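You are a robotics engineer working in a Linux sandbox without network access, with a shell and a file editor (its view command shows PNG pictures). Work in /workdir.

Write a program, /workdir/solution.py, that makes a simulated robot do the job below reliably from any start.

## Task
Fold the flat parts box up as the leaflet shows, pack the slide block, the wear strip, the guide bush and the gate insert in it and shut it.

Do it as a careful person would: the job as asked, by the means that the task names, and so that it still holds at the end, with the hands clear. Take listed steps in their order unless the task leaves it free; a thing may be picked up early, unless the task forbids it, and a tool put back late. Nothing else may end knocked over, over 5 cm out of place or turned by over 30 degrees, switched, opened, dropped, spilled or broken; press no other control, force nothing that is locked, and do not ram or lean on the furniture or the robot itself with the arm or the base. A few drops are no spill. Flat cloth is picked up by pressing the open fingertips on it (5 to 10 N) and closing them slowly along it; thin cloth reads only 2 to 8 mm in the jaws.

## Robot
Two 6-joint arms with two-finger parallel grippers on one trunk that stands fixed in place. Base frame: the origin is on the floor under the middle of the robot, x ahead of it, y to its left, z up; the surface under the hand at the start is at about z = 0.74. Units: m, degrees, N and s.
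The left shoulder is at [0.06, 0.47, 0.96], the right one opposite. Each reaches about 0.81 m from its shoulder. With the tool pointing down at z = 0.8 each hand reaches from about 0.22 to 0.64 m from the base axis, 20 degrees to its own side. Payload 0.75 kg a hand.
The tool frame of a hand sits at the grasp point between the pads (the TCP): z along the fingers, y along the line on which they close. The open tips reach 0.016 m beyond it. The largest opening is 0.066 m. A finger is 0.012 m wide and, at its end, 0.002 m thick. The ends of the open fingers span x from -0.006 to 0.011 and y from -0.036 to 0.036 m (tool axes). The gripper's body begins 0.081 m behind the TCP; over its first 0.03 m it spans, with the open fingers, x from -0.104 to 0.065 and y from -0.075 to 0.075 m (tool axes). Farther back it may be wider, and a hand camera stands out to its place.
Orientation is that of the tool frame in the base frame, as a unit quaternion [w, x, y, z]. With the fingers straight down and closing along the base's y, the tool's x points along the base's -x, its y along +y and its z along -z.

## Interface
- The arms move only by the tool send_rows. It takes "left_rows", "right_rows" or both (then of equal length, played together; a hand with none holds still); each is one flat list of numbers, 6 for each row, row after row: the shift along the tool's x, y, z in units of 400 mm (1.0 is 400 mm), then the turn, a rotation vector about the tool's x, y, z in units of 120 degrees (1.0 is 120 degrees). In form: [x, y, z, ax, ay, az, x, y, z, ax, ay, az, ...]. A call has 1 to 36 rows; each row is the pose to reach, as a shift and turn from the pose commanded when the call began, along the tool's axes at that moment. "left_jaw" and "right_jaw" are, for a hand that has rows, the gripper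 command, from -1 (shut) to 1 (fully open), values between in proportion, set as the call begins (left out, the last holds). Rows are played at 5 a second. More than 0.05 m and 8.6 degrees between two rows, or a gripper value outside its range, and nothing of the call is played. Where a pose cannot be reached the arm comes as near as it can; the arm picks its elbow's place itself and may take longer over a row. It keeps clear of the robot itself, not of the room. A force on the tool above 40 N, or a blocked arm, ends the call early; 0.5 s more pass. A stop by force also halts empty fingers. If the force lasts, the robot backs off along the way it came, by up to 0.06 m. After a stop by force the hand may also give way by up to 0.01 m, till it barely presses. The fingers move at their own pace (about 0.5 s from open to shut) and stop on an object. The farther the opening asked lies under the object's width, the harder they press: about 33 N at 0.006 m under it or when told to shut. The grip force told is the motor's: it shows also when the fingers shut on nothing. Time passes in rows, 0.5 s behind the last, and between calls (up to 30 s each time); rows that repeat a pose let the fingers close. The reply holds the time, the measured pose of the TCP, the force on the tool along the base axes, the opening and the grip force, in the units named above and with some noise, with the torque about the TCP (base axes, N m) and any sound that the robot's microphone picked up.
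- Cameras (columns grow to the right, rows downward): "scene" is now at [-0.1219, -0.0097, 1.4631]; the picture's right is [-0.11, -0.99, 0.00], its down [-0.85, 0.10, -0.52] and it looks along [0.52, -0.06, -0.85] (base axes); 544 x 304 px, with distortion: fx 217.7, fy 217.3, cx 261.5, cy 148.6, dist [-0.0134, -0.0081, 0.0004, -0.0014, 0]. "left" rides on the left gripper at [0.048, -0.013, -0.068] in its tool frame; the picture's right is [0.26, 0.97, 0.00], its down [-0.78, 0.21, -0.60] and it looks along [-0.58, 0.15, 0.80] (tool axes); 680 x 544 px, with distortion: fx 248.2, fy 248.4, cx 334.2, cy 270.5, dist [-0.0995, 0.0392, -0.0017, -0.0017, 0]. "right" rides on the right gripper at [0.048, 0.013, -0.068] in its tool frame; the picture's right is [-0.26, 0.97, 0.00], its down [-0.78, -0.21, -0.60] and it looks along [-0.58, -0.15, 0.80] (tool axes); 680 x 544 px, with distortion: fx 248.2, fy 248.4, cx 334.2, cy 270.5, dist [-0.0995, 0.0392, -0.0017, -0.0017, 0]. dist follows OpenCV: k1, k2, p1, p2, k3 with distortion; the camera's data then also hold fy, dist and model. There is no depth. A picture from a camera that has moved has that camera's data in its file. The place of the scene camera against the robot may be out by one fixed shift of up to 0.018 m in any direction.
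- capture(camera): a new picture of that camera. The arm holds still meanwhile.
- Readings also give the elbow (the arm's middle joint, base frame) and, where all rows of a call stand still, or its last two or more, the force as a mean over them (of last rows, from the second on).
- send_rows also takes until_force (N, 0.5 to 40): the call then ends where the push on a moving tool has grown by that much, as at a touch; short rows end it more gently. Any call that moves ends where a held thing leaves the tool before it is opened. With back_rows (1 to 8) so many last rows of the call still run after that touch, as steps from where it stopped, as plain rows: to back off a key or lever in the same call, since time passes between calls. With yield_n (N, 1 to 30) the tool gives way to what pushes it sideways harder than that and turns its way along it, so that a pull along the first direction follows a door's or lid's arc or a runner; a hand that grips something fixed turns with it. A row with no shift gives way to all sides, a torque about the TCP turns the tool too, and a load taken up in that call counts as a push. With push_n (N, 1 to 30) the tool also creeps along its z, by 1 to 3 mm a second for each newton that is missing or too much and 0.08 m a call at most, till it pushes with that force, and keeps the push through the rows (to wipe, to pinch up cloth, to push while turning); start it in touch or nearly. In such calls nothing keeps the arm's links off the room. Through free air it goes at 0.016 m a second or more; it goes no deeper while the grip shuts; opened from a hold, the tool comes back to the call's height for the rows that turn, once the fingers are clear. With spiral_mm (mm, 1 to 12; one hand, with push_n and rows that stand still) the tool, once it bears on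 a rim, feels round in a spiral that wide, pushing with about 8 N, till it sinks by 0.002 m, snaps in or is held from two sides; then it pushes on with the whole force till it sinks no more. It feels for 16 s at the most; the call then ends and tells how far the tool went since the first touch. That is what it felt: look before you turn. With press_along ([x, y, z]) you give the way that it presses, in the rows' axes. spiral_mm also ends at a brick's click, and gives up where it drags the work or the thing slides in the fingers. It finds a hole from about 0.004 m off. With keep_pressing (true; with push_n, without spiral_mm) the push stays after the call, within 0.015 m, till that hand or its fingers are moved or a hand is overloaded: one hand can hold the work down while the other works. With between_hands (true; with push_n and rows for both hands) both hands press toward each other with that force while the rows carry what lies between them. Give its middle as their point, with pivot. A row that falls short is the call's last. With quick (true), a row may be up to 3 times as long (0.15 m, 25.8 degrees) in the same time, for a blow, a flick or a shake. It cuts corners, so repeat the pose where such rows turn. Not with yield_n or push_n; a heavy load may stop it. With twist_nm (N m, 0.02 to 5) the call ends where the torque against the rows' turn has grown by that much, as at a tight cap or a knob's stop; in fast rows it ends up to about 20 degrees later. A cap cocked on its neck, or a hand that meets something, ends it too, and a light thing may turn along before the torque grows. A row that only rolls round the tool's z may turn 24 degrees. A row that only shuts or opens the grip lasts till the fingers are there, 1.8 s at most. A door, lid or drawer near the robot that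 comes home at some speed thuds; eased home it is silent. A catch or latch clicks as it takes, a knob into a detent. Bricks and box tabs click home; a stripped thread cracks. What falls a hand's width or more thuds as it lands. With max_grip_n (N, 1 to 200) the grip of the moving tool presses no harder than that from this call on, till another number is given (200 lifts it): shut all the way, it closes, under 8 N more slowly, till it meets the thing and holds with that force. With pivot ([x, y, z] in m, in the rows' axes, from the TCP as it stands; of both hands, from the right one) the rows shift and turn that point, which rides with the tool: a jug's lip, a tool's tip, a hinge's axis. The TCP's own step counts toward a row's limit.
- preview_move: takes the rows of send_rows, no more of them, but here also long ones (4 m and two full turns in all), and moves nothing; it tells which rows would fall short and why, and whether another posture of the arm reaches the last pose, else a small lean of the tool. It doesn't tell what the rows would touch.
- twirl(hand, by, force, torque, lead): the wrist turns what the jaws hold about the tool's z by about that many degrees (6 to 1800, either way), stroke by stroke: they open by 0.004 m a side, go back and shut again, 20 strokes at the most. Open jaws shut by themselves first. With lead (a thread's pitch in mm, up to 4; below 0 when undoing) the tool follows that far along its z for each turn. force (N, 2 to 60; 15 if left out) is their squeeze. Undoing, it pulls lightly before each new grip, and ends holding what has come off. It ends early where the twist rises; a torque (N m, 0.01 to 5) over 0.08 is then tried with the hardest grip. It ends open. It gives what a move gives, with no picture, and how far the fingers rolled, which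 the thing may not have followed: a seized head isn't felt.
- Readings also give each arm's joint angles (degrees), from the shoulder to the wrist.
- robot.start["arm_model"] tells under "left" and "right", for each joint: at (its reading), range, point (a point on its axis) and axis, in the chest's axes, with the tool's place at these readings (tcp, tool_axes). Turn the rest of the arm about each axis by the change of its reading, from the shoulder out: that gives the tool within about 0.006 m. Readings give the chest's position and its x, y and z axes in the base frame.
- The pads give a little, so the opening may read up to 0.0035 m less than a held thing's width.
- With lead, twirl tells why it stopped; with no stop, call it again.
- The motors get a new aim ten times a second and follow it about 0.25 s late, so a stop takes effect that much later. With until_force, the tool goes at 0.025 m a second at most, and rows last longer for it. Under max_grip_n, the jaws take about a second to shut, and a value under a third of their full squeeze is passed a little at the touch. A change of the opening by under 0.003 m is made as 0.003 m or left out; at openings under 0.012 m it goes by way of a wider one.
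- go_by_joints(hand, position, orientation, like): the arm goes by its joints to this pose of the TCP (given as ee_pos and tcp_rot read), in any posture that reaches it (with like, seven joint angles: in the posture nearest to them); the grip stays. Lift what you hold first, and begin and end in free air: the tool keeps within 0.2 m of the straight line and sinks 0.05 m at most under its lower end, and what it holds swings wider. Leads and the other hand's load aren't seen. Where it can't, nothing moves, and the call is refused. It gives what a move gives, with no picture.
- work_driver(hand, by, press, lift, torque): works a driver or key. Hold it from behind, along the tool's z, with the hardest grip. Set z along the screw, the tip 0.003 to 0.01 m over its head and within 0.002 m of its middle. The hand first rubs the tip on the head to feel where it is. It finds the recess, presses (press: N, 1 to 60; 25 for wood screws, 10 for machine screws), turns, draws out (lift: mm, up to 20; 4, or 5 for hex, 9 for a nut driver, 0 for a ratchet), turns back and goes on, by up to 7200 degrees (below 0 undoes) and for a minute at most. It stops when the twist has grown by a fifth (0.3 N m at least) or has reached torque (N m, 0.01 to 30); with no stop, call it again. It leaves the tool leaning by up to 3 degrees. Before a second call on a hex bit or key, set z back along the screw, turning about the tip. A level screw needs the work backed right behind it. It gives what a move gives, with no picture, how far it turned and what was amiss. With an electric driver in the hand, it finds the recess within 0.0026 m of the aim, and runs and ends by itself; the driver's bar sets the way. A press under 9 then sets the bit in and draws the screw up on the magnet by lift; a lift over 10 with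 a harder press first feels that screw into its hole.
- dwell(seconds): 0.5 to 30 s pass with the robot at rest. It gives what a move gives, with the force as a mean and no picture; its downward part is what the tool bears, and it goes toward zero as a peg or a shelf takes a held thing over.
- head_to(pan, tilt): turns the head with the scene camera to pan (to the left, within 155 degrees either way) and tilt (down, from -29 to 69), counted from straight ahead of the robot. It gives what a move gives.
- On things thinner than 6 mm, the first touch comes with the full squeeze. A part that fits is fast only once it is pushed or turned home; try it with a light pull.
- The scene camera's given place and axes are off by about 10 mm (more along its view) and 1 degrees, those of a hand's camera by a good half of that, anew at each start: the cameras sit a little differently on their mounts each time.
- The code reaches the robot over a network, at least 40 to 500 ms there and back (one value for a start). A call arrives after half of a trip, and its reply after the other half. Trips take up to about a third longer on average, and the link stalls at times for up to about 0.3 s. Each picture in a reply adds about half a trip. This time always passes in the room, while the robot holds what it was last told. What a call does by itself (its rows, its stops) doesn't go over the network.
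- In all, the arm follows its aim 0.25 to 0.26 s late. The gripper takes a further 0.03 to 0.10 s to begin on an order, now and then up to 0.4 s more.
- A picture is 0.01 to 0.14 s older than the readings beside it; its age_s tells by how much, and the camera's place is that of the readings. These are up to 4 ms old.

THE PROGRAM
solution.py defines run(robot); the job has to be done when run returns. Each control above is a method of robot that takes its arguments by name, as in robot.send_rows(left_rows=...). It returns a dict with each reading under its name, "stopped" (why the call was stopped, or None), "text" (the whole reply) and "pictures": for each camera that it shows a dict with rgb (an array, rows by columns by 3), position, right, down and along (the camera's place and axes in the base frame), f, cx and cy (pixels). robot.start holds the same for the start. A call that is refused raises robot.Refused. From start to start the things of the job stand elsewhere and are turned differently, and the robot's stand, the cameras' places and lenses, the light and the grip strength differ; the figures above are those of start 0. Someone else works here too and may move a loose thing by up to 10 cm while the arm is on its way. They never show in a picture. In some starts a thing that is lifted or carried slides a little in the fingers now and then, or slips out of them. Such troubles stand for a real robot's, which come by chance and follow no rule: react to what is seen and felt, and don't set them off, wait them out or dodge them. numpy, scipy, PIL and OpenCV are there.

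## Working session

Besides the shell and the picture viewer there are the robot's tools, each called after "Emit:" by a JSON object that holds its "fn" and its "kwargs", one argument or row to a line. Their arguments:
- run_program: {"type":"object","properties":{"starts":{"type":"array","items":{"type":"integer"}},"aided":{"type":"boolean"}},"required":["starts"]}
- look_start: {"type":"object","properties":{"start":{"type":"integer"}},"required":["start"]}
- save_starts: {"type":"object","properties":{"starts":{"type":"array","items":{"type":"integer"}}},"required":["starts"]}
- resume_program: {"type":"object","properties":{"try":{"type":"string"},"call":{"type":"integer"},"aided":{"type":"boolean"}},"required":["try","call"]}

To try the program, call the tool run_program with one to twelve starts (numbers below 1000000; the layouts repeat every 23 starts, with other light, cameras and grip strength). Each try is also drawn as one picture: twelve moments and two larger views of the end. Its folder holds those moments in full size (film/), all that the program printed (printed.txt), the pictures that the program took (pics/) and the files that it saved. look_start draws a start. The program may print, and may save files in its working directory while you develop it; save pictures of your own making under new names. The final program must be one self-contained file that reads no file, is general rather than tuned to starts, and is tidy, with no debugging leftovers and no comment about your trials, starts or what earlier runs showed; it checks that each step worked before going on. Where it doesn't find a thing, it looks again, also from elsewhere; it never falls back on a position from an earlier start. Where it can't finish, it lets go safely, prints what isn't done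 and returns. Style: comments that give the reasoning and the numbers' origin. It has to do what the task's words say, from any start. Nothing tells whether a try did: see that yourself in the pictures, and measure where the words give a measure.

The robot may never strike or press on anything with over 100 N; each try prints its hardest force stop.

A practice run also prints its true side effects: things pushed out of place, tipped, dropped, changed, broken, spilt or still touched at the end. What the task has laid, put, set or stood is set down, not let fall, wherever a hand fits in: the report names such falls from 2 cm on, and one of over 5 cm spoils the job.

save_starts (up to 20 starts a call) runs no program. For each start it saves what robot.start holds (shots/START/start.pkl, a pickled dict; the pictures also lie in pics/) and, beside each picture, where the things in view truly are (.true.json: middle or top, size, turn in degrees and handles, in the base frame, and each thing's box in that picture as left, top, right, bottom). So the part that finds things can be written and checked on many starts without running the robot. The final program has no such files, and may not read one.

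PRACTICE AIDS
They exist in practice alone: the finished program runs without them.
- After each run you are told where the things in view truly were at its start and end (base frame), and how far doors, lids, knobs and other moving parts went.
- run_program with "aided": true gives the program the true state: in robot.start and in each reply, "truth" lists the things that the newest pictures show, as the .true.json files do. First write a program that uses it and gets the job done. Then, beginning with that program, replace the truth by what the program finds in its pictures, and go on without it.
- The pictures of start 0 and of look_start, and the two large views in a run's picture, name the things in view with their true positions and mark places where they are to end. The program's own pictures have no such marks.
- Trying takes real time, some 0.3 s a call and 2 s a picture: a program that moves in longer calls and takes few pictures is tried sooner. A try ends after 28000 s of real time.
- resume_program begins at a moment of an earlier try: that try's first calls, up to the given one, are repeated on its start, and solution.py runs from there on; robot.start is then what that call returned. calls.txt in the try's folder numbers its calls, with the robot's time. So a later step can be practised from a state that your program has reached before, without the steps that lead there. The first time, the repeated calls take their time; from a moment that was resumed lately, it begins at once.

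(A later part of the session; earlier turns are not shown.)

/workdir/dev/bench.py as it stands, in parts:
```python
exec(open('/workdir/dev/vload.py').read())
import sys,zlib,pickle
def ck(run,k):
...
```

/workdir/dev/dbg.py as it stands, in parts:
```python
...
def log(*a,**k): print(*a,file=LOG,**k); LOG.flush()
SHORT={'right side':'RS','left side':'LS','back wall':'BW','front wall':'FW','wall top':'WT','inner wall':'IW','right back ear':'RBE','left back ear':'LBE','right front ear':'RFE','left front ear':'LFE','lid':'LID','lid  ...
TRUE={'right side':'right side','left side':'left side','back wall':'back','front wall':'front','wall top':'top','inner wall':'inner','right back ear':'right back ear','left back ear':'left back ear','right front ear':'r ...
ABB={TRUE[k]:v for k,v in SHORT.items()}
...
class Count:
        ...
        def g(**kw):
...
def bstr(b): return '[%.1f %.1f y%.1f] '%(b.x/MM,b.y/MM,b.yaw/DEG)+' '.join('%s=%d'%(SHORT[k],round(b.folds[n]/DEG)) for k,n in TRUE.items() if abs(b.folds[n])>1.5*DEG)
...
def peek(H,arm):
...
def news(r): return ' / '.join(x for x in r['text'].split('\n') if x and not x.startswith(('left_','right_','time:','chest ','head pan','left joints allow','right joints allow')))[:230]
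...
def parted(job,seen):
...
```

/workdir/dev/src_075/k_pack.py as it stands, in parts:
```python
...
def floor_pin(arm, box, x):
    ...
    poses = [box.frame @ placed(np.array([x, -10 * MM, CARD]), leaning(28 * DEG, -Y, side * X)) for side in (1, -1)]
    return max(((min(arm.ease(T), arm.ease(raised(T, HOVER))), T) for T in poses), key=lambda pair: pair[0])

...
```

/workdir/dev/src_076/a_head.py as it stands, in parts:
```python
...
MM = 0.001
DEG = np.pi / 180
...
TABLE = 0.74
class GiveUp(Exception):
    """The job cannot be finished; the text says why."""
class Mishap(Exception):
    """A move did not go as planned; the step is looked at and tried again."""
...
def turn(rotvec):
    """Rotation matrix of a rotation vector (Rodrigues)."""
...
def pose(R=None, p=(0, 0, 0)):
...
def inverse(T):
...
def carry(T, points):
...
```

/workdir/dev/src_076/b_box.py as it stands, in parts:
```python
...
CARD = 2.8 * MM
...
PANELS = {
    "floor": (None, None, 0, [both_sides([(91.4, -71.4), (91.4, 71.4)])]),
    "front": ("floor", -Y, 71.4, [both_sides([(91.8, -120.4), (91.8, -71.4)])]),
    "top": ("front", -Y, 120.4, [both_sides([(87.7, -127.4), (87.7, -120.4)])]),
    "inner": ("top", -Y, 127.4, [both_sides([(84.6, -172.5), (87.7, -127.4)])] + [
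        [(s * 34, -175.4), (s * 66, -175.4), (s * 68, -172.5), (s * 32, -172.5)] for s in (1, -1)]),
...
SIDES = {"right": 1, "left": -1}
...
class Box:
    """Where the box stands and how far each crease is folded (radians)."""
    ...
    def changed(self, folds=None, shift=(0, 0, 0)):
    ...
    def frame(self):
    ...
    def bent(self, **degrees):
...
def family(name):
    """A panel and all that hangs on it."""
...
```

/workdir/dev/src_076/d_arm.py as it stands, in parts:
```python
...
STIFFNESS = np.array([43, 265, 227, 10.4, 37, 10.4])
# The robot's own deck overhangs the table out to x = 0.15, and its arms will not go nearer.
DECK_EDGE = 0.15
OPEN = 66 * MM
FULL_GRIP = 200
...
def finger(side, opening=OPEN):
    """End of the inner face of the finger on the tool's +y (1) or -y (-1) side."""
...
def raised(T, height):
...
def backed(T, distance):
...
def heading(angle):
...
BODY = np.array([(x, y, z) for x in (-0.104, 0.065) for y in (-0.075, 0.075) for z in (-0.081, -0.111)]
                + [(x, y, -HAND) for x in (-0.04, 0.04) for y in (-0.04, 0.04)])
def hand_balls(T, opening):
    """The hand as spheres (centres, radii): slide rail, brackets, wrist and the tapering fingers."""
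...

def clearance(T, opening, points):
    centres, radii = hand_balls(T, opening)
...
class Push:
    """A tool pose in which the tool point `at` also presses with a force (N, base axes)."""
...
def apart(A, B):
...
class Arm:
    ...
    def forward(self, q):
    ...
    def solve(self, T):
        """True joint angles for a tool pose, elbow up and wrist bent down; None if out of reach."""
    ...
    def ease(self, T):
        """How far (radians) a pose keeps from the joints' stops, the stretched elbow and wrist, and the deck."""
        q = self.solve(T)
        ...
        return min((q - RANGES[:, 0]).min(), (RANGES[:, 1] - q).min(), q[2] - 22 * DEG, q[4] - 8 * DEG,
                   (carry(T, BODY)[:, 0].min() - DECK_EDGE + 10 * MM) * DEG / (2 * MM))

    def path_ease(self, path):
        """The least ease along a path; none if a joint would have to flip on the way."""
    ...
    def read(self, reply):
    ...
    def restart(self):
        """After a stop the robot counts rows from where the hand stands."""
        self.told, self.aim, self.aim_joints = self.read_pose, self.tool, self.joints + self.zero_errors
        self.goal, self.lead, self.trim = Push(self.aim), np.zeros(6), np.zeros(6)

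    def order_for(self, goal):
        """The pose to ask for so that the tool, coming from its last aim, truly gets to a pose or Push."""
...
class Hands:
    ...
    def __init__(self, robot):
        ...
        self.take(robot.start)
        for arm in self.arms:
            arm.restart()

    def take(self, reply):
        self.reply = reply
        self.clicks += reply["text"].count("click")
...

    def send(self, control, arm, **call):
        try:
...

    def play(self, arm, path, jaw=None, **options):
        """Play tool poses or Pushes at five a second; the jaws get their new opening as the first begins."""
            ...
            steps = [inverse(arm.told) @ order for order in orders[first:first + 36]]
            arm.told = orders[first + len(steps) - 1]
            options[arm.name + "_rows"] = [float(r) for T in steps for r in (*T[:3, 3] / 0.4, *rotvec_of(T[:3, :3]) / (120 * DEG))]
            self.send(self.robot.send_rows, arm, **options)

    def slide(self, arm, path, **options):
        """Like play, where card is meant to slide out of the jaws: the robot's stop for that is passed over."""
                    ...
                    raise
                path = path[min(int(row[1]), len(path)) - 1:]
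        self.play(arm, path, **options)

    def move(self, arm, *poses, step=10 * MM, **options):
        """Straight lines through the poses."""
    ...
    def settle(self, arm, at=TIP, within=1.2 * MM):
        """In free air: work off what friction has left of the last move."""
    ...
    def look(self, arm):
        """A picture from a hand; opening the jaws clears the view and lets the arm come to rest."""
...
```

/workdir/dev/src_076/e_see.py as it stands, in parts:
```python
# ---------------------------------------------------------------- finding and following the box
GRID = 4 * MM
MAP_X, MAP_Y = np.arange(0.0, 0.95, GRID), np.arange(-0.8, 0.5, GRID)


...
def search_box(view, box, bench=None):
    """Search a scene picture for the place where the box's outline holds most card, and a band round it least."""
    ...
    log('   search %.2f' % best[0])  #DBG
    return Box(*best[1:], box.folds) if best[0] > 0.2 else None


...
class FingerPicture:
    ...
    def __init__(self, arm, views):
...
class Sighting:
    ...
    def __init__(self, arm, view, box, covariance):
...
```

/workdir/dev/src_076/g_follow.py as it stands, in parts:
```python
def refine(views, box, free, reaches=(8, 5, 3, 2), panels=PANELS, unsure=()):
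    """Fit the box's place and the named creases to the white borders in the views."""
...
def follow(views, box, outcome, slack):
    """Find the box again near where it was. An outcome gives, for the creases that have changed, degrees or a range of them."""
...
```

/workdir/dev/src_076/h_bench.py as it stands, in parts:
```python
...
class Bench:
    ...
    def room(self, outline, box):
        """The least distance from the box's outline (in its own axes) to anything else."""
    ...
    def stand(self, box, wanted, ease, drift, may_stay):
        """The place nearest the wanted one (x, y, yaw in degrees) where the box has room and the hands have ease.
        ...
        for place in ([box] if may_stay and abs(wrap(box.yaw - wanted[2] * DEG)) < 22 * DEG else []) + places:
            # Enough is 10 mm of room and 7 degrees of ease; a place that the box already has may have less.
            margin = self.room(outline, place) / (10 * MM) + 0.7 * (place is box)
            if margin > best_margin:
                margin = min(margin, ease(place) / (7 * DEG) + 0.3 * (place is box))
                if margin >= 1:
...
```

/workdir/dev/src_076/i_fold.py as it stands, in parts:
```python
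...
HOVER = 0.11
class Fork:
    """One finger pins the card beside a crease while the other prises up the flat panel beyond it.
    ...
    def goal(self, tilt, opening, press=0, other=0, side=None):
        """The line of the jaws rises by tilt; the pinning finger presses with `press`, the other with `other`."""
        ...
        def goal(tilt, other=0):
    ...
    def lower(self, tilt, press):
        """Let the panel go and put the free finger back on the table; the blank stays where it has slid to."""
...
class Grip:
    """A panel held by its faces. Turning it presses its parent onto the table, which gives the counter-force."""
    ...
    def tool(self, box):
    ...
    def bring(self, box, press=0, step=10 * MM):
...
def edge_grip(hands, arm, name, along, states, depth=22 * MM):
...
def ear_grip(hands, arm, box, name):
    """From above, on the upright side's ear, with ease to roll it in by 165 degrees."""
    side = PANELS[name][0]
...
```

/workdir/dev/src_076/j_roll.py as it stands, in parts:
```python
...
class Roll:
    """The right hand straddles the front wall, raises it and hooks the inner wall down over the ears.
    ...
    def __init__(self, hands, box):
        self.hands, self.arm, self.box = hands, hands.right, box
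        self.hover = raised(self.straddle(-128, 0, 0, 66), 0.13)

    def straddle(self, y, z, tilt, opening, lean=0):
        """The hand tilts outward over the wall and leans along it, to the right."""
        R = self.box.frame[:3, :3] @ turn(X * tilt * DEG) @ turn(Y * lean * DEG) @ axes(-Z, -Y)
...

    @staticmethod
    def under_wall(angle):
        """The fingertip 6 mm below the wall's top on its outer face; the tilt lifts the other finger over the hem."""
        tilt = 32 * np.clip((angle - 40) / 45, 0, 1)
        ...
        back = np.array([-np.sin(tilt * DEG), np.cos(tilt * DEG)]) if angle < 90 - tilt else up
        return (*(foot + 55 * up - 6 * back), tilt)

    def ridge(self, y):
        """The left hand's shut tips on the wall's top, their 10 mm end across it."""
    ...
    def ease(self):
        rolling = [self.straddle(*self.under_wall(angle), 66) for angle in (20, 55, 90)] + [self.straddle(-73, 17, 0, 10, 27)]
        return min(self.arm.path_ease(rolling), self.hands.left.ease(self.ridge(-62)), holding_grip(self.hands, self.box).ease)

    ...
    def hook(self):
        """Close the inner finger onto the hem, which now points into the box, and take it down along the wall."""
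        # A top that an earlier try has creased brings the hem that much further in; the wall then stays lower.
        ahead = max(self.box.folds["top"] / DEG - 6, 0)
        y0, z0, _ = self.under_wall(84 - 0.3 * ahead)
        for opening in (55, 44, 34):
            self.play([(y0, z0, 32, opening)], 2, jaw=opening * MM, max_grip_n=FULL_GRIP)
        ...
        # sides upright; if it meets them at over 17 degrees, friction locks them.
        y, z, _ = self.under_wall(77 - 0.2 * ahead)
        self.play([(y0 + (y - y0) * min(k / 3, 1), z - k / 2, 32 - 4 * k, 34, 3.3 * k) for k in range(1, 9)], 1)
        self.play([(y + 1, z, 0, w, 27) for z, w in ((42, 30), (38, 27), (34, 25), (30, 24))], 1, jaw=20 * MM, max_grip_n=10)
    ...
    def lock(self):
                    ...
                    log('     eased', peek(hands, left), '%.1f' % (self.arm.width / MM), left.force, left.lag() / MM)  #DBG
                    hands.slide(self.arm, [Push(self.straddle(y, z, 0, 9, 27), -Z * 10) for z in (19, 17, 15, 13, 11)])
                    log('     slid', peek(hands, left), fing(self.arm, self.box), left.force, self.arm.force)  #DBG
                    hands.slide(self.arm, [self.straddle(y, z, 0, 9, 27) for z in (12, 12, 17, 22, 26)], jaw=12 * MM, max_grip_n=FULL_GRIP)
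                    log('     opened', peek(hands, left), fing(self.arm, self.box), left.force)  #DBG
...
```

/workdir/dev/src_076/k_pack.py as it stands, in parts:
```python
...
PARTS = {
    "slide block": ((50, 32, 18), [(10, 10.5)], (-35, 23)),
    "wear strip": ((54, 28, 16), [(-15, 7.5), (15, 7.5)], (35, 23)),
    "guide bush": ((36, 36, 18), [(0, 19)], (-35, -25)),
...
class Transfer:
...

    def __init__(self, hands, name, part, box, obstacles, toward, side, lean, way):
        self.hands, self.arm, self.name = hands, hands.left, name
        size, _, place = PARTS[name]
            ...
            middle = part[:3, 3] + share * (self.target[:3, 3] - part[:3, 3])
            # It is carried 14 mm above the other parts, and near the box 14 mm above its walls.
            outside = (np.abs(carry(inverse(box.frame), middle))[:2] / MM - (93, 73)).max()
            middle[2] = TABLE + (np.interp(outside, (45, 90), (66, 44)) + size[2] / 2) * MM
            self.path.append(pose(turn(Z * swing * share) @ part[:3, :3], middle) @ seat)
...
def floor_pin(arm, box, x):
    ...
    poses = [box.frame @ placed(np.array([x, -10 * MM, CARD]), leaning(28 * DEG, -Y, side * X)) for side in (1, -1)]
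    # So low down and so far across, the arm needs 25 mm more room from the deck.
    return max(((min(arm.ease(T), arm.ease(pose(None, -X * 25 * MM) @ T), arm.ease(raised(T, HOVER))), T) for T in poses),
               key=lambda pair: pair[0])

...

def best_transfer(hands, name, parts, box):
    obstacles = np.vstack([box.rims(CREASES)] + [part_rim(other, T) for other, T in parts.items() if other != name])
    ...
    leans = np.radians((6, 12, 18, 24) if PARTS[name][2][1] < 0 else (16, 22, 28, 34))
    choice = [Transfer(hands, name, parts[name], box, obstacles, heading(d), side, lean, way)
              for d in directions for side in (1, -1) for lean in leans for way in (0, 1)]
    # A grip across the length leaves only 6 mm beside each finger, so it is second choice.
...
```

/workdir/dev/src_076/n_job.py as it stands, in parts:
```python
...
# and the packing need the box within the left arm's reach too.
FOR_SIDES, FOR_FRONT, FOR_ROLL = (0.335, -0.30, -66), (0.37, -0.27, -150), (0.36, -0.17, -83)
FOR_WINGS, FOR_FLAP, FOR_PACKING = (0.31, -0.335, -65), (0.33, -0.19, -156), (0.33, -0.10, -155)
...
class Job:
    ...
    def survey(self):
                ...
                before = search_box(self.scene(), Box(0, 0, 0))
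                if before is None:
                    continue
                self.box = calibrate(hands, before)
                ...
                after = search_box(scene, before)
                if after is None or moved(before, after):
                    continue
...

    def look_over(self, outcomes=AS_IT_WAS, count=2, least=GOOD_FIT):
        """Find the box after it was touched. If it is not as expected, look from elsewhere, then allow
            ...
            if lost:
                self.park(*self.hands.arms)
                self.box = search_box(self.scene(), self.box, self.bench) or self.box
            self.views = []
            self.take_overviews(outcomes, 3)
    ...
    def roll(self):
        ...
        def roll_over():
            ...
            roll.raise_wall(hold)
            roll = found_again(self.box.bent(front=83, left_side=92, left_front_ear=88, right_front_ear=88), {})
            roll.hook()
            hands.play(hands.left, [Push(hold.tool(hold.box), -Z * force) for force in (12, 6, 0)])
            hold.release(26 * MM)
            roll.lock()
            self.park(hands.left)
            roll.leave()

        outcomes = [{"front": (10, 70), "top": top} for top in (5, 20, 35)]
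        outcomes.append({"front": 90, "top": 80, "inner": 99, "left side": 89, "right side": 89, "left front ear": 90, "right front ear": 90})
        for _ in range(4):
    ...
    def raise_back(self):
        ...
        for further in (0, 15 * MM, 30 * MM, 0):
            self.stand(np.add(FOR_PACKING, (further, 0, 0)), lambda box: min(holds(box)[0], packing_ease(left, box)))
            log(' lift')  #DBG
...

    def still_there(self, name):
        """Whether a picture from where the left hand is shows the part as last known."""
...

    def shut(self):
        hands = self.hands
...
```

```bash
cd /workdir && cat > /tmp/a.py <<'EOF'
exec(open('/workdir/dev/bench.py').read())
def deck_new(arm,T):
    q=arm.solve(T)
    c,r=hand_balls(arm.forward(q-arm.zero_errors),OPEN)
    return (np.hypot((c[:,0]-0.15).clip(0),(c[:,2]-TABLE-0.08).clip(0))-r).min()/MM-30
def deck_old(arm,T): return carry(T,BODY)[:,0].min()/MM-150
def rep(w,arm,path): print('  %-14s old %4.0f new %4.0f ease %.0f'%(w,min(deck_old(arm,T) for T in path),min(deck_new(arm,T) for T in path),arm.path_ease(path)/DEG))
for run in ('076_start39','076_start25','076_start33'):
    print(run)
    H,box,B,d=ck(run,8); R,L=H.right,H.left
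    at=lambda w,b:Box(w[0],w[1],w[2]*DEG,b.folds)
    for w in ((.341,-.169,-87),FOR_ROLL):
        r=Roll(H,at(w,box)); rep('roll %.3f'%w[0],R,[r.straddle(*r.under_wall(84),34)]); rep(' ridge',L,[r.ridge(-62)]); rep(' lock',R,[r.straddle(-73,17,0,10,27)])
    for name,w,k,al in (('right side',FOR_SIDES,1,0),('left side',FOR_SIDES,2,0),('inner',FOR_FRONT,7,0),('front',FOR_FRONT,8,0),('right wing',FOR_WINGS,9,.2),('left wing',FOR_WINGS,10,.2),('flap',FOR_FLAP,11,0)):
        try: b=at(w,ck(run,k)[1])
        except FileNotFoundError: continue
        f=Fork(H,R,b,name,al); rep('fork '+name,R,[f.goal(t*DEG,OPEN).T for t in (0,15,30,44)])
        st=[b.changed({name:a*DEG}) for a in np.linspace(50,136 if name!='flap' else 113,4)]; g=edge_grip(H,R,name,al,st); rep('grip '+name,R,[g.tool(s) for s in st])
    for k,(name,w) in enumerate(EARS.items()):
        b=at(w,ck(run,3+k)[1]); g=ear_grip(H,R,b,name); rep(name,R,[g.tool(b.changed({PANELS[name][0]:86*DEG,name:a*DEG})) for a in (0,45,90,130,165)])
    try: b=at(FOR_PACKING,ck(run,12)[1])
    except FileNotFoundError: continue
    for side,s in SIDES.items():
        st=[b]+[b.bent(back=k,lid=0) for k in (45,89)]; g=Grip(H,R,side+' wing',np.array([107*s,174,0])*MM+Z*CARD/2,-s*X-Y,st); rep('lift '+side,R,[g.tool(x) for x in st]); rep(' pin',L,[floor_pin(L,b,-52*MM*s)[1]])
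    l=Lid(H,R,b.bent(back=32)); rep('lid',R,[l.behind(*s,0).T for s in [l.start]+l.PUSH+l.DOWN])
EOF
python3 /tmp/a.py; grep -h -B3 "robot's body" runs/076_start25/log.txt runs/075*/log.txt | cut -c1-170 | head -50
```

```text
076_start39
  roll 0.341     old  -19 new   -4 ease -5
   drag [116. -96.] -0.28
  seen 71 fit 0.99 err -1 0 -1   | [424.0 -100.5 y174.0]
   route room 29 of 15
   STOP right hand out of reach, approached as far as the arm can: row 34 (row 34: the arm would meet the robot's body; short by 0.004 m and 1.0 degrees)
--
   drag [116. -96.] -0.24
  seen 110 fit 0.97 err -2 1 -0   | [383.0 -193.5 y-131.0]
   route room 29 of 15
   STOP right hand out of reach, approached as far as the arm can: row 3 (row 3: the arm would meet the robot's body; short by 0.005 m and 1.0 degrees)
--
   drag [116. -96.] -0.24
  seen 122 fit 0.97 err -2 1 -0   | [383.0 -193.5 y-131.0]
   route room 29 of 15
   STOP right hand out of reach, approached as far as the arm can: row 2 (row 2: the arm would meet the robot's body; short by 0.003 m and 0.0 degrees)
--
   grip 2.0 [1.5 2.2 2.2]  seen 871 fit 0.86 err 2 -1 1   | [327.7 -99.4 y-156.0]
 lift
  seen 874 fit 0.88 err 1 -1 1   | [327.7 -99.4 y-156.0]
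   STOP left hand out of reach, approached as far as the arm can: row 6 (row 6: the arm would meet the robot's body; short by 0.016 m and 1.0 degrees) / stops so far: 1, 
--
  seen 886 fit 0.91 doubt 2.3 err 0 -2 1   | [327.7 -99.4 y-156.0] RS=89 LS=89 FW=90 WT=81 IW=98 RBE=82 LBE=83 RFE=90 LFE=90 FLAP=56 RW=85 LW=93
 lift
  seen 889 fit 0.92 err 0 -2 1   | [327.7 -99.4 y-156.0]
   STOP left hand out of reach, approached as far as the arm can: row 6 (row 6: the arm would meet the robot's body; short by 0.016 m and 1.0 degrees) / stops so far: 1, 
--
  seen 901 fit 0.91 doubt 2.3 err 0 -2 1   | [327.7 -99.4 y-156.0] RS=89 LS=89 FW=90 WT=81 IW=98 RBE=82 LBE=83 RFE=90 LFE=90 FLAP=56 RW=85 LW=93
 lift
  seen 904 fit 0.92 err 0 -2 1   | [327.7 -99.4 y-156.0]
   STOP left hand out of reach, approached as far as the arm can: row 6 (row 6: the arm would meet the robot's body; short by 0.017 m and 1.0 degrees) / stops so far: 1, 
--
   drag [116. -96.] 0.02
  seen 71 fit 0.97 err 0 0 1   | [374.2 -127.3 y-104.0]
   route room 19 of 15
   STOP right hand out of reach, approached as far as the arm can: row 6 (row 6: the arm would meet the robot's body; short by 0.015 m and 2.0 degrees)
--
  seen 753 fit 0.88 doubt 1.7 err -1 -1 0   | [332.9 -117.7 y-155.0] RS=89 LS=91 BW=32 FW=90 WT=80 IW=99 RBE=85 LBE=86 RFE=90 LFE=90 FLAP=57 RW=90 LW=90
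 lift
  seen 756 fit 0.89 err -1 -1 0   | [332.9 -117.7 y-155.0]
   STOP left hand out of reach, approached as far as the arm can: row 3 (row 3: the arm would meet the robot's body; short by 0.004 m and 1.0 degrees)
--
  seen 769 fit 0.89 doubt 1.7 err -1 -0 1   | [332.9 -115.7 y-156.0] RS=89 LS=91 BW=32 FW=90 WT=80 IW=99 RBE=85 LBE=86 RFE=90 LFE=90 FLAP=57 RW=90 LW=90
 lift
  seen 772 fit 0.88 err -1 -0 1   | [332.9 -115.7 y-156.0]
   STOP left hand out of reach, approached as far as the arm can: row 3 (row 3: the arm would meet the robot's body; short by 0.009 m and 1.0 degrees)Traceback (most recent call last):
  File "/tmp/a.py", line 13, in <module>
    r=Roll(H,at(w,box)); rep('roll %.3f'%w[0],R,[r.straddle(*r.under_wall(84),34)]); rep(' ridge',L,[r.ridge(-62)]); rep(' lock',R,[r.straddle(-73,17,0,10,27)])
                                                                                     ~~~^^^^^^^^^^^^^^^^^^^^^^^^^^^
  File "/tmp/a.py", line 7, in rep
    def rep(w,arm,path): print('  %-14s old %4.0f new %4.0f ease %.0f'%(w,min(deck_old(arm,T) for T in path),min(deck_new(arm,T) for T in path),arm.path_ease(path)/DEG))
                                                                                                                                                ~~~~~~~~~~~~~^^^^^^
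  File "<string>", line 150, in path_ease
    return umr_maximum(a, axis, None, out, keepdims, initial, where)
ValueError: zero-size array to reduction operation maximum which has no identity
```

```bash
cd /workdir && sed -i 's/arm.path_ease(path)\/DEG/min(map(arm.ease,path))\/DEG/' /tmp/a.py && python3 /tmp/a.py | pr -3 -t -w 150
```

```text
076_start39					    grip right side old	  99 new   92 ease 28	      roll 0.360     old    0 new   16 ease 5
  roll 0.341	 old  -19 new	-4 ease -5	    fork left side old	 53 new	  51 ease 21	       ridge	     old   63 new   33 ease 15
   ridge	 old   57 new	54 ease 19	    grip left side old	 28 new	  23 ease 19	       lock	     old   65 new   50 ease 20
   lock		 old   47 new	19 ease 15	    fork inner	   old	 57 new	  62 ease 27	      fork right side old  112 new  106 ease 25
  roll 0.360	 old	0 new	14 ease 5	    grip inner	   old	 26 new	  26 ease 18	      grip right side old   99 new   91 ease 31
   ridge	 old   63 new	63 ease 18	    fork front	   old	 80 new	  84 ease 27	      fork left side old   53 new   51 ease 24
   lock		 old   65 new	43 ease 20	    grip front	   old	 53 new	  53 ease 29	      grip left side old   28 new   25 ease 19
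  fork right side old  112 new	106 ease 24	    fork right wing old	 263 new  260 ease 22	      fork inner     old   57 new   62 ease 30
  grip right side old	99 new	 92 ease 31	    grip right wing old	 256 new  246 ease 15	      grip inner     old   26 new   28 ease 18
  fork left side old   53 new	48 ease 24	    fork left wing old	211 new	 210 ease 23	      fork front     old   80 new   84 ease 31
  grip left side old   28 new	24 ease 19	    grip left wing old	185 new	 180 ease 12	      grip front     old   53 new   54 ease 29
  fork inner	 old   57 new	59 ease 30	    fork flap	   old	170 new	 165 ease 26	      fork right wing old  263 new  257 ease 22
  grip inner	 old   26 new	27 ease 18	    grip flap	   old	175 new	 176 ease 28	      grip right wing old  256 new  248 ease 15
  fork front	 old   80 new	81 ease 30	    right front ear old	  46 new   59 ease 20	      fork left wing old  211 new  209 ease 22
  grip front	 old   53 new	54 ease 29	    left front ear old	153 new	 156 ease 30	      grip left wing old  185 new  179 ease 12
  right front ear old	46 new	 54 ease 23	    right back ear old	 56 new	  67 ease 18	      fork flap	     old  170 new  163 ease 30
  left front ear old  153 new  152 ease 30	    left back ear  old	221 new	 222 ease 32	      grip flap	     old  175 new  174 ease 28
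  right back ear old   56 new	61 ease 21	    lift right	   old	 12 new	  48 ease 11	      right front ear old   46 new   58 ease 23
  left back ear	 old  221 new  216 ease 32	     pin	   old	107 new	 117 ease 18	      left front ear old  153 new  155 ease 30
076_start25					    lift left	   old	149 new	 171 ease 15	      right back ear old   56 new   64 ease 21
  roll 0.341	 old  -19 new	-8 ease -5	     pin	   old	 12 new	  27 ease 11	      left back ear  old  221 new  219 ease 31
   ridge	 old   57 new	60 ease 17	    lid		   old	 57 new	  79 ease 21	      lift right     old   11 new   50 ease 10
   lock		 old   47 new	27 ease 13	  076_start33					       pin	     old  107 new   81 ease 18
  roll 0.360	 old	0 new	11 ease 5	    roll 0.341	   old	-19 new	  -3 ease -5	      lift left	     old  150 new  173 ease 14
   ridge	 old   63 new	69 ease 17	     ridge	   old	 57 new	  25 ease 16	       pin	     old   12 new  -12 ease 11
   lock		 old   65 new	51 ease 17	     lock	   old	 47 new	  26 ease 16	      lid	     old   57 new   82 ease 21
  fork right side old  112 new	107 ease 21
```

```bash
cd /workdir && for d in runs/07[56]_*; do echo -n "${d:5}: "; awk '/^STEP 1 /{p=1} /^ pump/{if(p)exit} p' $d/log.txt | grep -E "slide to|drag|seen|STOP|search" | sed -E 's/ +/ /g; s/ slide to (\[[^]]*\]).*/ TO\1/; s/ seen [0-9]+ fit ([0-9.]+).*\| (\[[^]]*\]).*/ \2/; s/ STOP.*(force|body).*/ STOP-\1/; s/\.[0-9]( |\])/\1/g; s/ drag / d/' | uniq | awk '{if($0!=l && $0!=ll) printf "%s",$0; ll=l; l=$0}' | cut -c1-330; echo; done
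```

```text
075_start1:  TO[335 -300 y-66] d[116. 94.] 0.10 [307 -111 y-106] [344 -270 y-78]

075_start10:  TO[335 -300 y-66] d[107. 205.] -0.11 [305 -190 y-120] [342 -235 y-82]

075_start15:  TO[335 -300 y-66] d[116. -96.] -0.29 [418 -69 y-166] [317 -277 y-67] TO[335 -300 y-66] d[116. 94.] 0.20 [317 -277 y-67] [329 -297 y-65]

075_start17:  TO[335 -300 y-66] d[116. -96.] -0.22 [512 -167 y169] [363 -299 y-86]

075_start19:  TO[335 -300 y-66] d[107. 205.] 0.20 [298 -247 y-63] [333 -282 y-70]

075_start20: 
075_start22:  TO[335 -300 y-66] d[116. -96.] 0.02 [374 -127 y-104] STOP-body [364 -144 y-100] TO[335 -300 y-66] d[116. -96.] 0.08 [364 -144 y-100] [332 -272 y-69]

075_start4:  TO[335 -300 y-66] d[116. 94.] 0.15 [294 -93 y-109] [342 -272 y-77]

075_start5:  TO[335 -300 y-66] d[-116. 94.] 0.10 [427 -257 y-113] [332 -289 y-70]

075_start6:  TO[335 -300 y-66] d[-116. 94.] 0.09 [328 -174 y-97] [298 -273 y-83] TO[335 -300 y-66] d[107. 205.] 0.15 [298 -273 y-83] [331 -283 y-72]

075_start7:  TO[335 -300 y-66] d[-107. 205.] -0.13 [355 -246 y162] [302 -266 y-76] TO[335 -300 y-66] d[116. 94.] 0.20 [302 -266 y-76] [331 -295 y-68]

075_start9:  TO[335 -300 y-66] d[107. 205.] -0.04 [325 -240 y-104] [339 -257 y-76]

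076_start23:  TO[335 -300 y-66] d[-116. 94.] 0.09 [344 -144 y-98] [313 -282 y-75] TO[335 -300 y-66] d[116. 94.] 0.17 [313 -282 y-75] [333 -296 y-68]

076_start25:  TO[335 -300 y-66] d[116. -96.] -0.28 [424 -100 y174] STOP-body [383 -193 y-131] search 0.76 TO[335 -300 y-66] d[116. -96.] -0.24 [383 -193 y-131] STOP-body TO[335 -300 y-66] d[116. -96.] -0.24 [383 -193 y-131] STOP-body [382 -194 y-131]

076_start26:  TO[335 -300 y-66] d[107. 205.] -0.15 [328 -174 y-169] [344 -238 y-81] search 0.69

076_start31:  TO[335 -300 y-66] d[-107. 205.] 0.01 [443 -314 y-167] [293 -252 y-81] TO[335 -300 y-66] d[116. 94.] 0.18 [293 -252 y-81] [330 -296 y-67]

076_start33:  TO[335 -300 y-66] d[107. 205.] -0.11 [305 -190 y-120] [343 -244 y-80]

076_start34:  TO[335 -300 y-66] d[116. -96.] 0.19 [395 -134 y-107] [345 -287 y-70]

076_start35:  TO[335 -300 y-66] d[-107. 205.] -0.48 [289 -95 y159] [257 -175 y-102] search 0.54 TO[335 -300 y-66] d[116. 94.] 0.15 [257 -175 y-102] [334 -289 y-70]

076_start36:  TO[335 -300 y-66] d[107. 205.] -0.23 [352 -197 y-130] [347 -233 y-83] search 0.69 TO[335 -300 y-66] d[-116. 94.] 0.19 [347 -233 y-83] [327 -292 y-70]

076_start37:  TO[335 -300 y-66] d[116. -96.] 0.19 [398 -147 y-107] [342 -285 y-70]

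076_start39:  TO[335 -300 y-66] d[107. 205.] -0.45 [491 -226 y142] STOP-force [451 -253 y-169] search 0.91 TO[335 -300 y-66] d[-107. 205.] -0.26 [451 -253 y-169] [264 -184 y-100] search 0.54 TO[335 -300 y-66] d[116. 94.] 0.15 [264 -184 y-100] [335 -288 y-70]

076_start41:  TO[335 -300 y-66] d[116. 94.] 0.19 [331 -127 y-91] [349 -278 y-78]

076_start44:  TO[335 -300 y-66] d[107. 205.] 0.20 [313 -232 y-71] [333 -274 y-72]
```

```bash
cd /workdir && export OMP_NUM_THREADS=1 && cat > /tmp/a.py <<'EOF'
exec(open('/workdir/dev/vload.py').read())
res=[]
for run,f,views,p,g,t in fitcases('07[56]_*'):
    if abs(p.folds['left side']/DEG-92)<0.01 and 79<p.folds['front']/DEG<84:
        V=views(); e=lambda b:(t.frame[:3,:3].T@(carry(b.frame,[.028,-.072,0])-carry(t.frame,[.028,-.072,0])))[1]/MM
        a=follow(V,p,{'front':(74,92)},12*MM)
        known=[n for n in PANELS if n not in family('front')]
        b=refine(V,p.changed(shift=p.frame[:3,1]*[1,1,0]*2.5*MM),[],(8,5,3,2),panels=known)
        res.append((e(p),e(g),e(a),e(b),g.fit,a.fit,b.fit)); print(run[14:],np.round(res[-1][:4],1),' '.join('%.2f'%x for x in res[-1][4:]))
res=np.array(res); print(res.mean(0),res.std(0))
EOF
python3 /tmp/a.py
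```

```text
Traceback (most recent call last):
  File "/tmp/a.py", line 9, in <module>
    res.append((e(p),e(g),e(a),e(b),g.fit,a.fit,b.fit)); print(run[14:],np.round(res[-1][:4],1),' '.join('%.2f'%x for x in res[-1][4:]))
                                    ^^^^^
AttributeError: 'Box' object has no attribute 'fit'
```

```bash
cd /workdir && export OMP_NUM_THREADS=1 && sed -i "s/g.fit,a.fit/f['fit'],a.fit/" /tmp/a.py && python3 /tmp/a.py | pr -2 -t -w 150
```

```text
075_start1 [-8.8 -0.4 -1.6 -4.5] 0.83 0.84 0.58				   076_start23 [-3.7  1.6 -2.5 -1. ] 0.84 0.81 0.82
075_start1 [-4.1 -0.6 -1.9 -2.4] 0.79 0.81 0.79				   076_start25 [-5.3 -1.8 -2.5 -3.2] 0.86 0.85 0.83
075_start10 [-12.1  -0.4  -0.3	-2.1] 0.87 0.88 0.72			   076_start26 [-4.8  1.8 -3.9 -4.3] 0.76 0.82 0.74
075_start10 [-2.4  0.9	1.3  0.7] 0.78 0.79 0.83			   076_start31 [-3.3 -0.9 -0.5 -0.9] 0.83 0.83 0.88
075_start10 [-3.4 -0.7 -1.4 -0.1] 0.81 0.83 0.86			   076_start33 [-2.8  1.3 -0.6 -1.7] 0.78 0.82 0.73
075_start15 [-8.1  1.  -0.4 -5.8] 0.84 0.87 0.58			   076_start34 [-4.  -2.8 -3.4 -3.9] 0.78 0.80 0.73
075_start15 [-3.1  6.2	0.3 -0.7] 0.77 0.79 0.79			   076_start34 [-3.7 -2.1 -2.2 -2.2] 0.82 0.82 0.83
075_start17 [-8.5  1.5 -0.6 -3.9] 0.77 0.83 0.58			   076_start34 [-3.2 -2.8 -2.9 -3.3] 0.79 0.80 0.80
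075_start19 [-9.4 -1.2 -3.2 -7.2] 0.76 0.83 0.50			   076_start34 [-5.2 -2.8 -2.8 -3. ] 0.82 0.82 0.81
075_start19 [-3.4  1.1 -1.4 -1.7] 0.74 0.77 0.79			   076_start35 [-1.9  3.7 -0.9 -0.7] 0.78 0.76 0.70
075_start20 [-11.3  -1.8  -2.6	-2.6] 0.87 0.94 0.85			   076_start36 [-3.3  2.2 -3.6 -3.5] 0.77 0.77 0.73
075_start20 [-4.7  3.4 -1.7 -2. ] 0.79 0.93 0.90			   076_start37 [-2.9  3.1 -3.  -3.1] 0.74 0.78 0.70
075_start22 [-9.8 -0.9 -2.4 -3.6] 0.84 0.92 0.72			   076_start39 [ 0.3  4.7 -1.  -0.9] 0.72 0.87 0.83
075_start4 [-10.5  -3.1	 -3.1 -12.2] 0.82 0.94 0.49			   076_start39 [ 0.2 -1.5 -1.8 -2. ] 0.86 0.87 0.76
075_start4 [-4.4 -2.6 -3.2 -3.4] 0.82 0.87 0.82				   076_start39 [0.4 6.	5.7 6.7] 0.70 0.68 0.57
075_start5 [-10.2  -1.8	 -3.2  -9.6] 0.80 0.86 0.40			   076_start39 [-7.   0.8  1.2 -0.9] 0.92 0.77 0.59
075_start5 [-4.1 -1.8 -3.1 -3.3] 0.68 0.84 0.80				   076_start39 [-0.8 -2.  -2.5 -2.7] 0.89 0.88 0.75
075_start6 [-10.8   1.	 -0.8 -11.9] 0.73 0.87 0.35			   076_start41 [-12.   -1.2  -0.8 -10.4] 0.73 0.74 0.53
075_start6 [-5.2  3.4  0.2 -0.7] 0.79 0.87 0.86				   076_start44 [-2.9  0.2 -0.3 -0.4] 0.81 0.81 0.85
075_start7 [-7.5 -1.8 -2.  -4. ] 0.82 0.94 0.61				   [-5.4  0.3 -1.5 -3.1	 0.8  0.8  0.7] [3.4 2.4 1.7 3.4 0.1 0.1 0.1]
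075_start9 [-6.7  1.9 -1.5 -3.1] 0.76 0.82 0.71
```

```bash
cd /workdir && cat > /tmp/p.py <<'EOF'
exec(open('/workdir/dev/sub.py').read())
f='src/d_arm.py'
sub(f,'''# The robot's own deck overhangs the table out to x = 0.15, and its arms will not go nearer.
DECK_EDGE = 0.15
''','''# The robot's own deck overhangs the table, and the arms stop 30 mm short of it (mapped with preview_move).
DECK_EDGE, DECK_TOP, DECK_GAP = 0.15, 0.82, 30 * MM
''')
sub(f,'''def clearance(T, opening, points):''','''OPEN_HAND = hand_balls(np.eye(4), OPEN)


def deck_room(T):
    centres = carry(T, OPEN_HAND[0])
    return (np.hypot((centres[:, 0] - DECK_EDGE).clip(0), (centres[:, 2] - DECK_TOP).clip(0)) - OPEN_HAND[1]).min() - DECK_GAP


def clearance(T, opening, points):''')
sub(f,'''        """How far (radians) a pose keeps from the joints' stops, the stretched elbow and wrist, and the deck."""''',
'''        """How far (radians) a pose keeps from the joints' stops, the stretched elbow and wrist, and the deck (2 mm a degree)."""''')
sub(f,'''                   (carry(T, BODY)[:, 0].min() - DECK_EDGE + 10 * MM) * DEG / (2 * MM))''','''                   deck_room(self.forward(q)) * DEG / (2 * MM))''')
sub(f,'''        """After a stop the robot counts rows from where the hand stands."""
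        self.told, self.aim, self.aim_joints = self.read_pose, self.tool, self.joints + self.zero_errors
''','''        """Drop the last aim and go on from where the hand stands."""
        self.aim, self.aim_joints = self.tool, self.joints + self.zero_errors
''')
sub(f,'''        for arm in self.arms:
            arm.restart()

    def take''','''        for arm in self.arms:
            arm.told = arm.read_pose
            arm.restart()

    def take''')
s=open(f).read(); a=s.index('    def send(self, control'); b=s.index('    def play(self, arm, path')
s=s[:a]+'''    def send(self, control, arm, order, **call):
        """Make a call that ends at the pose `order`, and keep track of the pose that the robot counts the next rows from."""
        try:
            self.take(control(**call))
        except self.robot.Refused as refusal:
            arm.restart()
            raise Mishap(f"refused: {refusal}")
        arm.told, stopped = order, self.reply["stopped"]
        if stopped or "out of reach" in self.reply["text"]:
            log('   STOP', news(self.reply))  #DBG
            # A stop makes both hands hold where they stand; a pose out of reach, only the one.
            for each in self.arms if stopped else [arm]:
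                each.told = each.read_pose
            arm.restart()
            raise Mishap(stopped or "out of reach")

    def go(self, arm, T):
        """Travel through free air, by the joints."""
        arm.trim = np.zeros(6)
        order = arm.order_for(T)
        x, y, z, w = Rotation.from_matrix(order[:3, :3]).as_quat()
        self.send(self.robot.go_by_joints, arm, order, hand=arm.name, position=order[:3, 3].tolist(), orientation=[w, x, y, z],
                  like=np.insert(np.degrees(arm.aim_joints), 2, 0).tolist())

'''+s[b:]
open(f,'w').write(s)
sub(f,'''            arm.told = orders[first + len(steps) - 1]
''','')
sub(f,'''            self.send(self.robot.send_rows, arm, **options)''','''            self.send(self.robot.send_rows, arm, orders[first + len(steps) - 1], **options)''')
sub(f,'''                path = path[min(int(row[1]), len(path)) - 1:]
''','''                path = path[min(int(row[1]), len(path)) - 1:]
                other = self.left if arm is self.right else self.right
                self.play(other, [other.goal])
''')

f='src/h_bench.py'
sub(f,'''            # Enough is 10 mm of room and 7 degrees of ease; a place that the box already has may have less.
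            margin = self.room(outline, place) / (10 * MM) + 0.7 * (place is box)
''','''            # Enough is 10 mm of room and 7 degrees of ease; a place that the box already has may have less.
            # Room gives way first: a neighbour nudged by some millimetres is no harm, a pose out of reach is.
            margin = (self.room(outline, place) + 20 * MM) / (30 * MM) + 0.23 * (place is box)
''')

f='src/j_roll.py'
sub(f,'''        self.hover = raised(self.straddle(-128, 0, 0, 66), 0.13)
''','''        self.hover = raised(self.straddle(-128, 0, 0, 66), 0.13)
        # A try that came as far as the slots leaves the top creased, and the ears low enough to pass.
        self.creased = box.folds["top"] > 22 * DEG
''')
sub(f,'''    @staticmethod
    def under_wall(angle):
        """The fingertip 6 mm below the wall's top on its outer face; the tilt lifts the other finger over the hem."""''',
'''    def under_wall(self, angle):
        """The fingertip on the wall's outer face, just below where it bends; the tilt lifts the other finger over the hem."""''')
sub(f,'''foot + 55 * up - 6 * back''','''foot + (51 if self.creased else 55) * up - 6 * back''')
sub(f,'''        rolling = [self.straddle(*self.under_wall(angle), 66) for angle in (20, 55, 90)] + [self.straddle(-73, 17, 0, 10, 27)]
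''','''        rolling = [self.straddle(*self.under_wall(angle), opening) for angle, opening in ((20, 66), (55, 66), (84, 66), (84, 34))]
        rolling.append(self.straddle(-73, 17, 0, 10, 27))
''')
sub(f,'''        # A top that an earlier try has creased brings the hem that much further in; the wall then stays lower.
        ahead = max(self.box.folds["top"] / DEG - 6, 0)
        y0, z0, _ = self.under_wall(84 - 0.3 * ahead)
''','''        y0, z0, _ = self.under_wall(84)
''')
sub(f,'''        y, z, _ = self.under_wall(77 - 0.2 * ahead)
''','''        y, z, _ = self.under_wall(85 if self.creased else 77)
''')
sub(f,'''for z in (19, 17, 15, 13, 11)])''','''for z in (19, 17, 15, 14, 14)])''')
sub(f,'''for z in (12, 12, 17, 22, 26)]''','''for z in (13, 13, 17, 22, 26)]''')

f='src/k_pack.py'
sub(f,'''    def __init__(self, hands, name, part, box, obstacles, toward, side, lean, way):
        self.hands, self.arm, self.name = hands, hands.left, name''','''    def __init__(self, hands, arm, name, part, box, obstacles, toward, side, lean, way):
        self.hands, self.arm, self.name = hands, arm, name''')
sub(f,'''            # It is carried 14 mm above the other parts, and near the box 14 mm above its walls.
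''','''            # It may slide or swing down in the jaws, so it goes 30 mm above the other parts and the box's walls.
''')
sub(f,'''(45, 90), (66, 44))''','''(55, 110), (83, 60))''')
sub(f,'''    # So low down and so far across, the arm needs 25 mm more room from the deck.
    return max(((min(arm.ease(T), arm.ease(pose(None, -X * 25 * MM) @ T), arm.ease(raised(T, HOVER))), T) for T in poses),
               key=lambda pair: pair[0])''','''    return max(((min(arm.ease(T), arm.ease(raised(T, HOVER))), T) for T in poses), key=lambda pair: pair[0])''')
sub(f,'''def best_transfer(hands, name, parts, box):''','''def best_transfer(hands, arms, name, parts, box):''')
sub(f,'''    choice = [Transfer(hands, name, parts[name], box, obstacles, heading(d), side, lean, way)
              for d in directions''','''    choice = [Transfer(hands, arm, name, parts[name], box, obstacles, heading(d), side, lean, way)
              for arm in arms for d in directions''')

f='src/e_see.py'
sub(f,'''    return Box(*best[1:], box.folds) if best[0] > 0.2 else None
''','''    found = Box(*best[1:], box.folds)
    found.fit = best[0]
    return found
''')
sub(f,'''GRID = 4 * MM
''','''GRID = 4 * MM
SPOTTED = 0.2   # the least score at which a search is worth following up; the box in full view scores 0.5 to 0.9
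''')

f='src/n_job.py'
sub(f,'(0.36, -0.17, -83)','(0.365, -0.17, -83)')
sub(f,'''                if before is None:
''','''                if before.fit < SPOTTED:
''')
sub(f,'''if after is None or moved(before, after)''','''if after.fit < SPOTTED or moved(before, after)''')
sub(f,'''                self.park(*self.hands.arms)
                self.box = search_box(self.scene(), self.box, self.bench) or self.box
''','''                self.search_table(outcomes)
''')
sub(f,'''    def look_over(self''','''    def search_table(self, outcomes):
        self.park(*self.hands.arms)
        scene = self.scene()
        shapes = [self.box.changed({name: np.mean(angles) * DEG for name, angles in outcome.items()}) for outcome in outcomes]
        found = max((search_box(scene, shape, self.bench) for shape in shapes), key=lambda box: box.fit)
        if found.fit > SPOTTED:
            self.box = Box(found.x, found.y, found.yaw, self.box.folds)

    def look_over(self''')
sub(f,'''left_front_ear=88, right_front_ear=88), {})''','''left_front_ear=88, right_front_ear=88), {"front": (74, 92)})''')
sub(f,'''            hands.play(hands.left, [Push(hold.tool(hold.box), -Z * force) for force in (12, 6, 0)])
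''','''            # Leaning inward, the side would rub on the inner wall's end.
            hold.bring(hold.box.bent(left_side=87), 10)
            hands.play(hands.left, [Push(hold.tool(hold.box), -Z * force) for force in (5, 0)])
''')
sub(f,'''lambda box: min(holds(box)[0], packing_ease(left, box)))''','''lambda box: min(holds(box)[0], max(packing_ease(left, box), 5 * DEG)))''')
s=open(f).read(); a=s.index('    def still_there(self'); b=s.index('    def shut(self)')
s=s[:a]+'''    def still_there(self, name, arm):
        """Whether a picture from where a hand is shows the part as last known."""
        known = self.parts[name]
        floor = known[2, 3] - PARTS[name][0][2] * MM / 2
        seen = search_parts([self.hands.look(arm)], known[:3, 3], 0.1, (floor,))
        parted(self, seen)  #DBG
        self.parts[name] = seen.get(name, known)
        return name in seen and apart(seen[name], known)[0] < 10 * MM

    def reach_for(self, name):
        """Bring the better placed hand over the part. The grip is planned from that hand's own last picture."""
        hands, arms, sure = self.hands, self.hands.arms, False
        for _ in range(4):
            transfer = best_transfer(hands, arms, name, self.parts, self.box)
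            if transfer is None:
                raise Mishap(f"the {name} and its place are not both within reach")
            arm = transfer.arm
            if arm is hands.right:
                self.park(hands.left)
            if not sure or apart(arm.aim, transfer.hover)[1] > 20 * DEG:
                hands.go(arm, transfer.hover)
            if sure:
                log('  ', arm.name, 'ease %.0f room %.0f w %.0f lean %.0f' % (transfer.ease / DEG, transfer.room / MM, transfer.width / MM, np.degrees(np.arccos(-transfer.pick[2, 2]))))  #DBG
                return transfer
            arms, sure = [arm], self.still_there(name, arm)
        raise Mishap(f"the {name} is not where it was seen")

    def pack(self, name):
        """A part that has slipped into the box is taken up again, so that in the end it has been set down."""
        hands, left = self.hands, self.hands.left
        set_down = False
        for _ in range(8):
            seen = False
            try:
                self.park(hands.right)
                self.find_part(name)
                if set_down and in_place(name, self.parts[name], self.box):
                    return
                set_down = False
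                transfer = self.reach_for(name)
                transfer.run()
                set_down, self.parts[name] = True, transfer.target
                seen = self.still_there(name, transfer.arm)
            except Mishap as why:
                print("mishap:", why)
                log('  MISHAP', why)  #DBG
                self.let_go()
            self.park(left)
            self.views = []
            self.look_over()
            if seen and in_place(name, self.parts[name], self.box):
                return
            if not set_down and packing_ease(left, self.box) < 4 * DEG:
                self.stand(FOR_PACKING, lambda box: packing_ease(left, box))
        raise GiveUp(f"the {name} is not in the box")

'''+s[b:]
open(f,'w').write(s)
sub(f,'''        self.park(hands.left)
        self.views = []
        self.look_over()
        for _ in range(5):''','''        self.park(hands.left)
        for _ in range(5):''')
EOF
python3 /tmp/p.py && grep -n "search_box\|\.told" src/*.py | cut -c1-140
cat > /tmp/a.py <<'EOF'
exec(open('/workdir/dev/bench.py').read())
import time,glob
for run in ('076_start31','076_start33','076_start35','076_start36','075_start5'):
    H,box,B,d=ck(run,13); A=d['all']; print(run,bstr(box)[:24])
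    parts={n:pose(turn(Z*A[n]['yaw']*DEG),A[n]['centre']) for n in PARTS}
    for n in PARTS:
        t0=time.time(); o=[]
        for arm in H.arms:
            t=best_transfer(H,[arm],n,parts,box); o.append(t and '%s ease %.0f room %.0f w %.0f lean %.0f n %d'%(arm.name,t.ease/DEG,t.room/MM,t.width/MM,np.degrees(np.arccos(-t.pick[2,2])),len(t.path)))
        print('  ',n,o,'%.1fs'%(time.time()-t0)); parts[n]=box.frame@pose(None,np.r_[PARTS[n][2],12]*MM)
EOF
OMP_NUM_THREADS=1 python3 /tmp/a.py
```

```text
src/d_arm.py:111:        self.told = self.goal = self.aim = self.aim_joints = self.joints = self.read_pose = self.force = self.width = None
src/d_arm.py:228:            arm.told = arm.read_pose
src/d_arm.py:244:        arm.told, stopped = order, self.reply["stopped"]
src/d_arm.py:249:                each.told = each.read_pose
src/d_arm.py:263:        orders = [arm.told]
src/d_arm.py:275:            steps = [inverse(arm.told) @ order for order in orders[first:first + 36]]
src/e_see.py:39:def search_box(view, box, bench=None):
src/n_job.py:43:                before = search_box(self.scene(), Box(0, 0, 0))
src/n_job.py:48:                after = search_box(scene, before)
src/n_job.py:83:        found = max((search_box(scene, shape, self.bench) for shape in shapes), key=lambda box: box.fit)
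076_start31 [316.4 -158.6 y-169.9] R
   slide block [None, 'right ease 10 room 8 w 32 lean 22 n 15'] 1.8s
   wear strip ['left ease 4 room -8 w 28 lean 34 n 15', 'right ease 11 room 8 w 28 lean 22 n 15'] 1.6s
   guide bush ['left ease 6 room 6 w 36 lean 24 n 14', None] 5.0s
   gate insert ['left ease 11 room 6 w 34 lean 24 n 10', 'right ease 11 room 9 w 34 lean 6 n 10'] 1.8s
076_start33 [330.9 -138.1 y-160.9] R
   slide block ['left ease 1 room 4 w 32 lean 28 n 20', None] 1.7s
   wear strip ['left ease 2 room 2 w 28 lean 28 n 17', 'right ease 2 room -8 w 54 lean 34 n 22'] 1.6s
   guide bush ['left ease 11 room 6 w 36 lean 24 n 17', None] 4.7s
   gate insert ['left ease 7 room 8 w 34 lean 18 n 15', 'right ease 2 room 6 w 34 lean 24 n 22'] 1.5s
076_start35 [322.7 -145.4 y-159.1] R
   slide block ['left ease 4 room 2 w 32 lean 34 n 23', None] 1.1s
   wear strip ['left ease 6 room -8 w 28 lean 34 n 21', None] 1.5s
   guide bush ['left ease 11 room 6 w 36 lean 24 n 16', None] 4.0s
   gate insert ['left ease 12 room 6 w 34 lean 24 n 24', None] 1.5s
076_start36 [328.6 -131.0 y-150.3] R
   slide block ['left ease 4 room 2 w 32 lean 28 n 13', 'right ease 5 room 2 w 32 lean 34 n 17'] 1.1s
   wear strip ['left ease 6 room 4 w 28 lean 34 n 17', 'right ease 14 room 11 w 28 lean 16 n 17'] 1.3s
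   guide bush ['left ease 10 room 8 w 36 lean 18 n 8', 'right ease 10 room 8 w 36 lean 18 n 8'] 3.5s
   gate insert ['left ease 8 room 6 w 34 lean 24 n 16', None] 1.5s
075_start5 [317.0 -133.1 y-174.1] R
   slide block ['left ease 5 room 3 w 32 lean 34 n 11', 'right ease 22 room 10 w 32 lean 16 n 23'] 1.1s
   wear strip ['left ease 9 room 6 w 28 lean 28 n 17', 'right ease 5 room 6 w 28 lean 28 n 31'] 1.1s
   guide bush ['left ease 11 room 6 w 36 lean 24 n 13', 'right ease 5 room 6 w 36 lean 24 n 23'] 3.7s
   gate insert ['left ease 13 room 8 w 34 lean 18 n 10', 'right ease 10 room 9 w 34 lean 6 n 23'] 1.1s
```

```bash
cd /workdir && cat > dev/e.py <<'EOF'
LAST=None
_lock=Roll.lock; SAB=[True]
def lock(self):
    H=self.hands
    if not (SAB[0] and int(H.robot.start['right_ee_pos'][0]*1e4)%2): return _lock(self)
    SAB[0]=False; left=H.left
    y = carry(inverse(self.box.frame) @ self.arm.tool, finger(1, self.arm.width))[1] / MM; T=self.ridge(y+5.5)
    H.move(left, raised(backed(T, 50 * MM), 30 * MM), step=25 * MM, jaw=0); H.move(left, raised(T, 8 * MM)); H.settle(left)
    H.play(left, [Push(raised(T, -0.1 * MM * force), -Z * force) for force in (0, 6, 12, 14, 14)])
    H.slide(self.arm,[self.arm.goal],jaw=14*MM)
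    log('  SABOTAGE',peek(H,left)); H.play(left, [Push(T, -Z * force) for force in (10, 3)])
    H.move(left, backed(T, 20 * MM), raised(backed(T, 80 * MM), 40 * MM), step=20 * MM)
Roll.lock=lock
EOF
dev/x.sh
```

```text
(no output)
```

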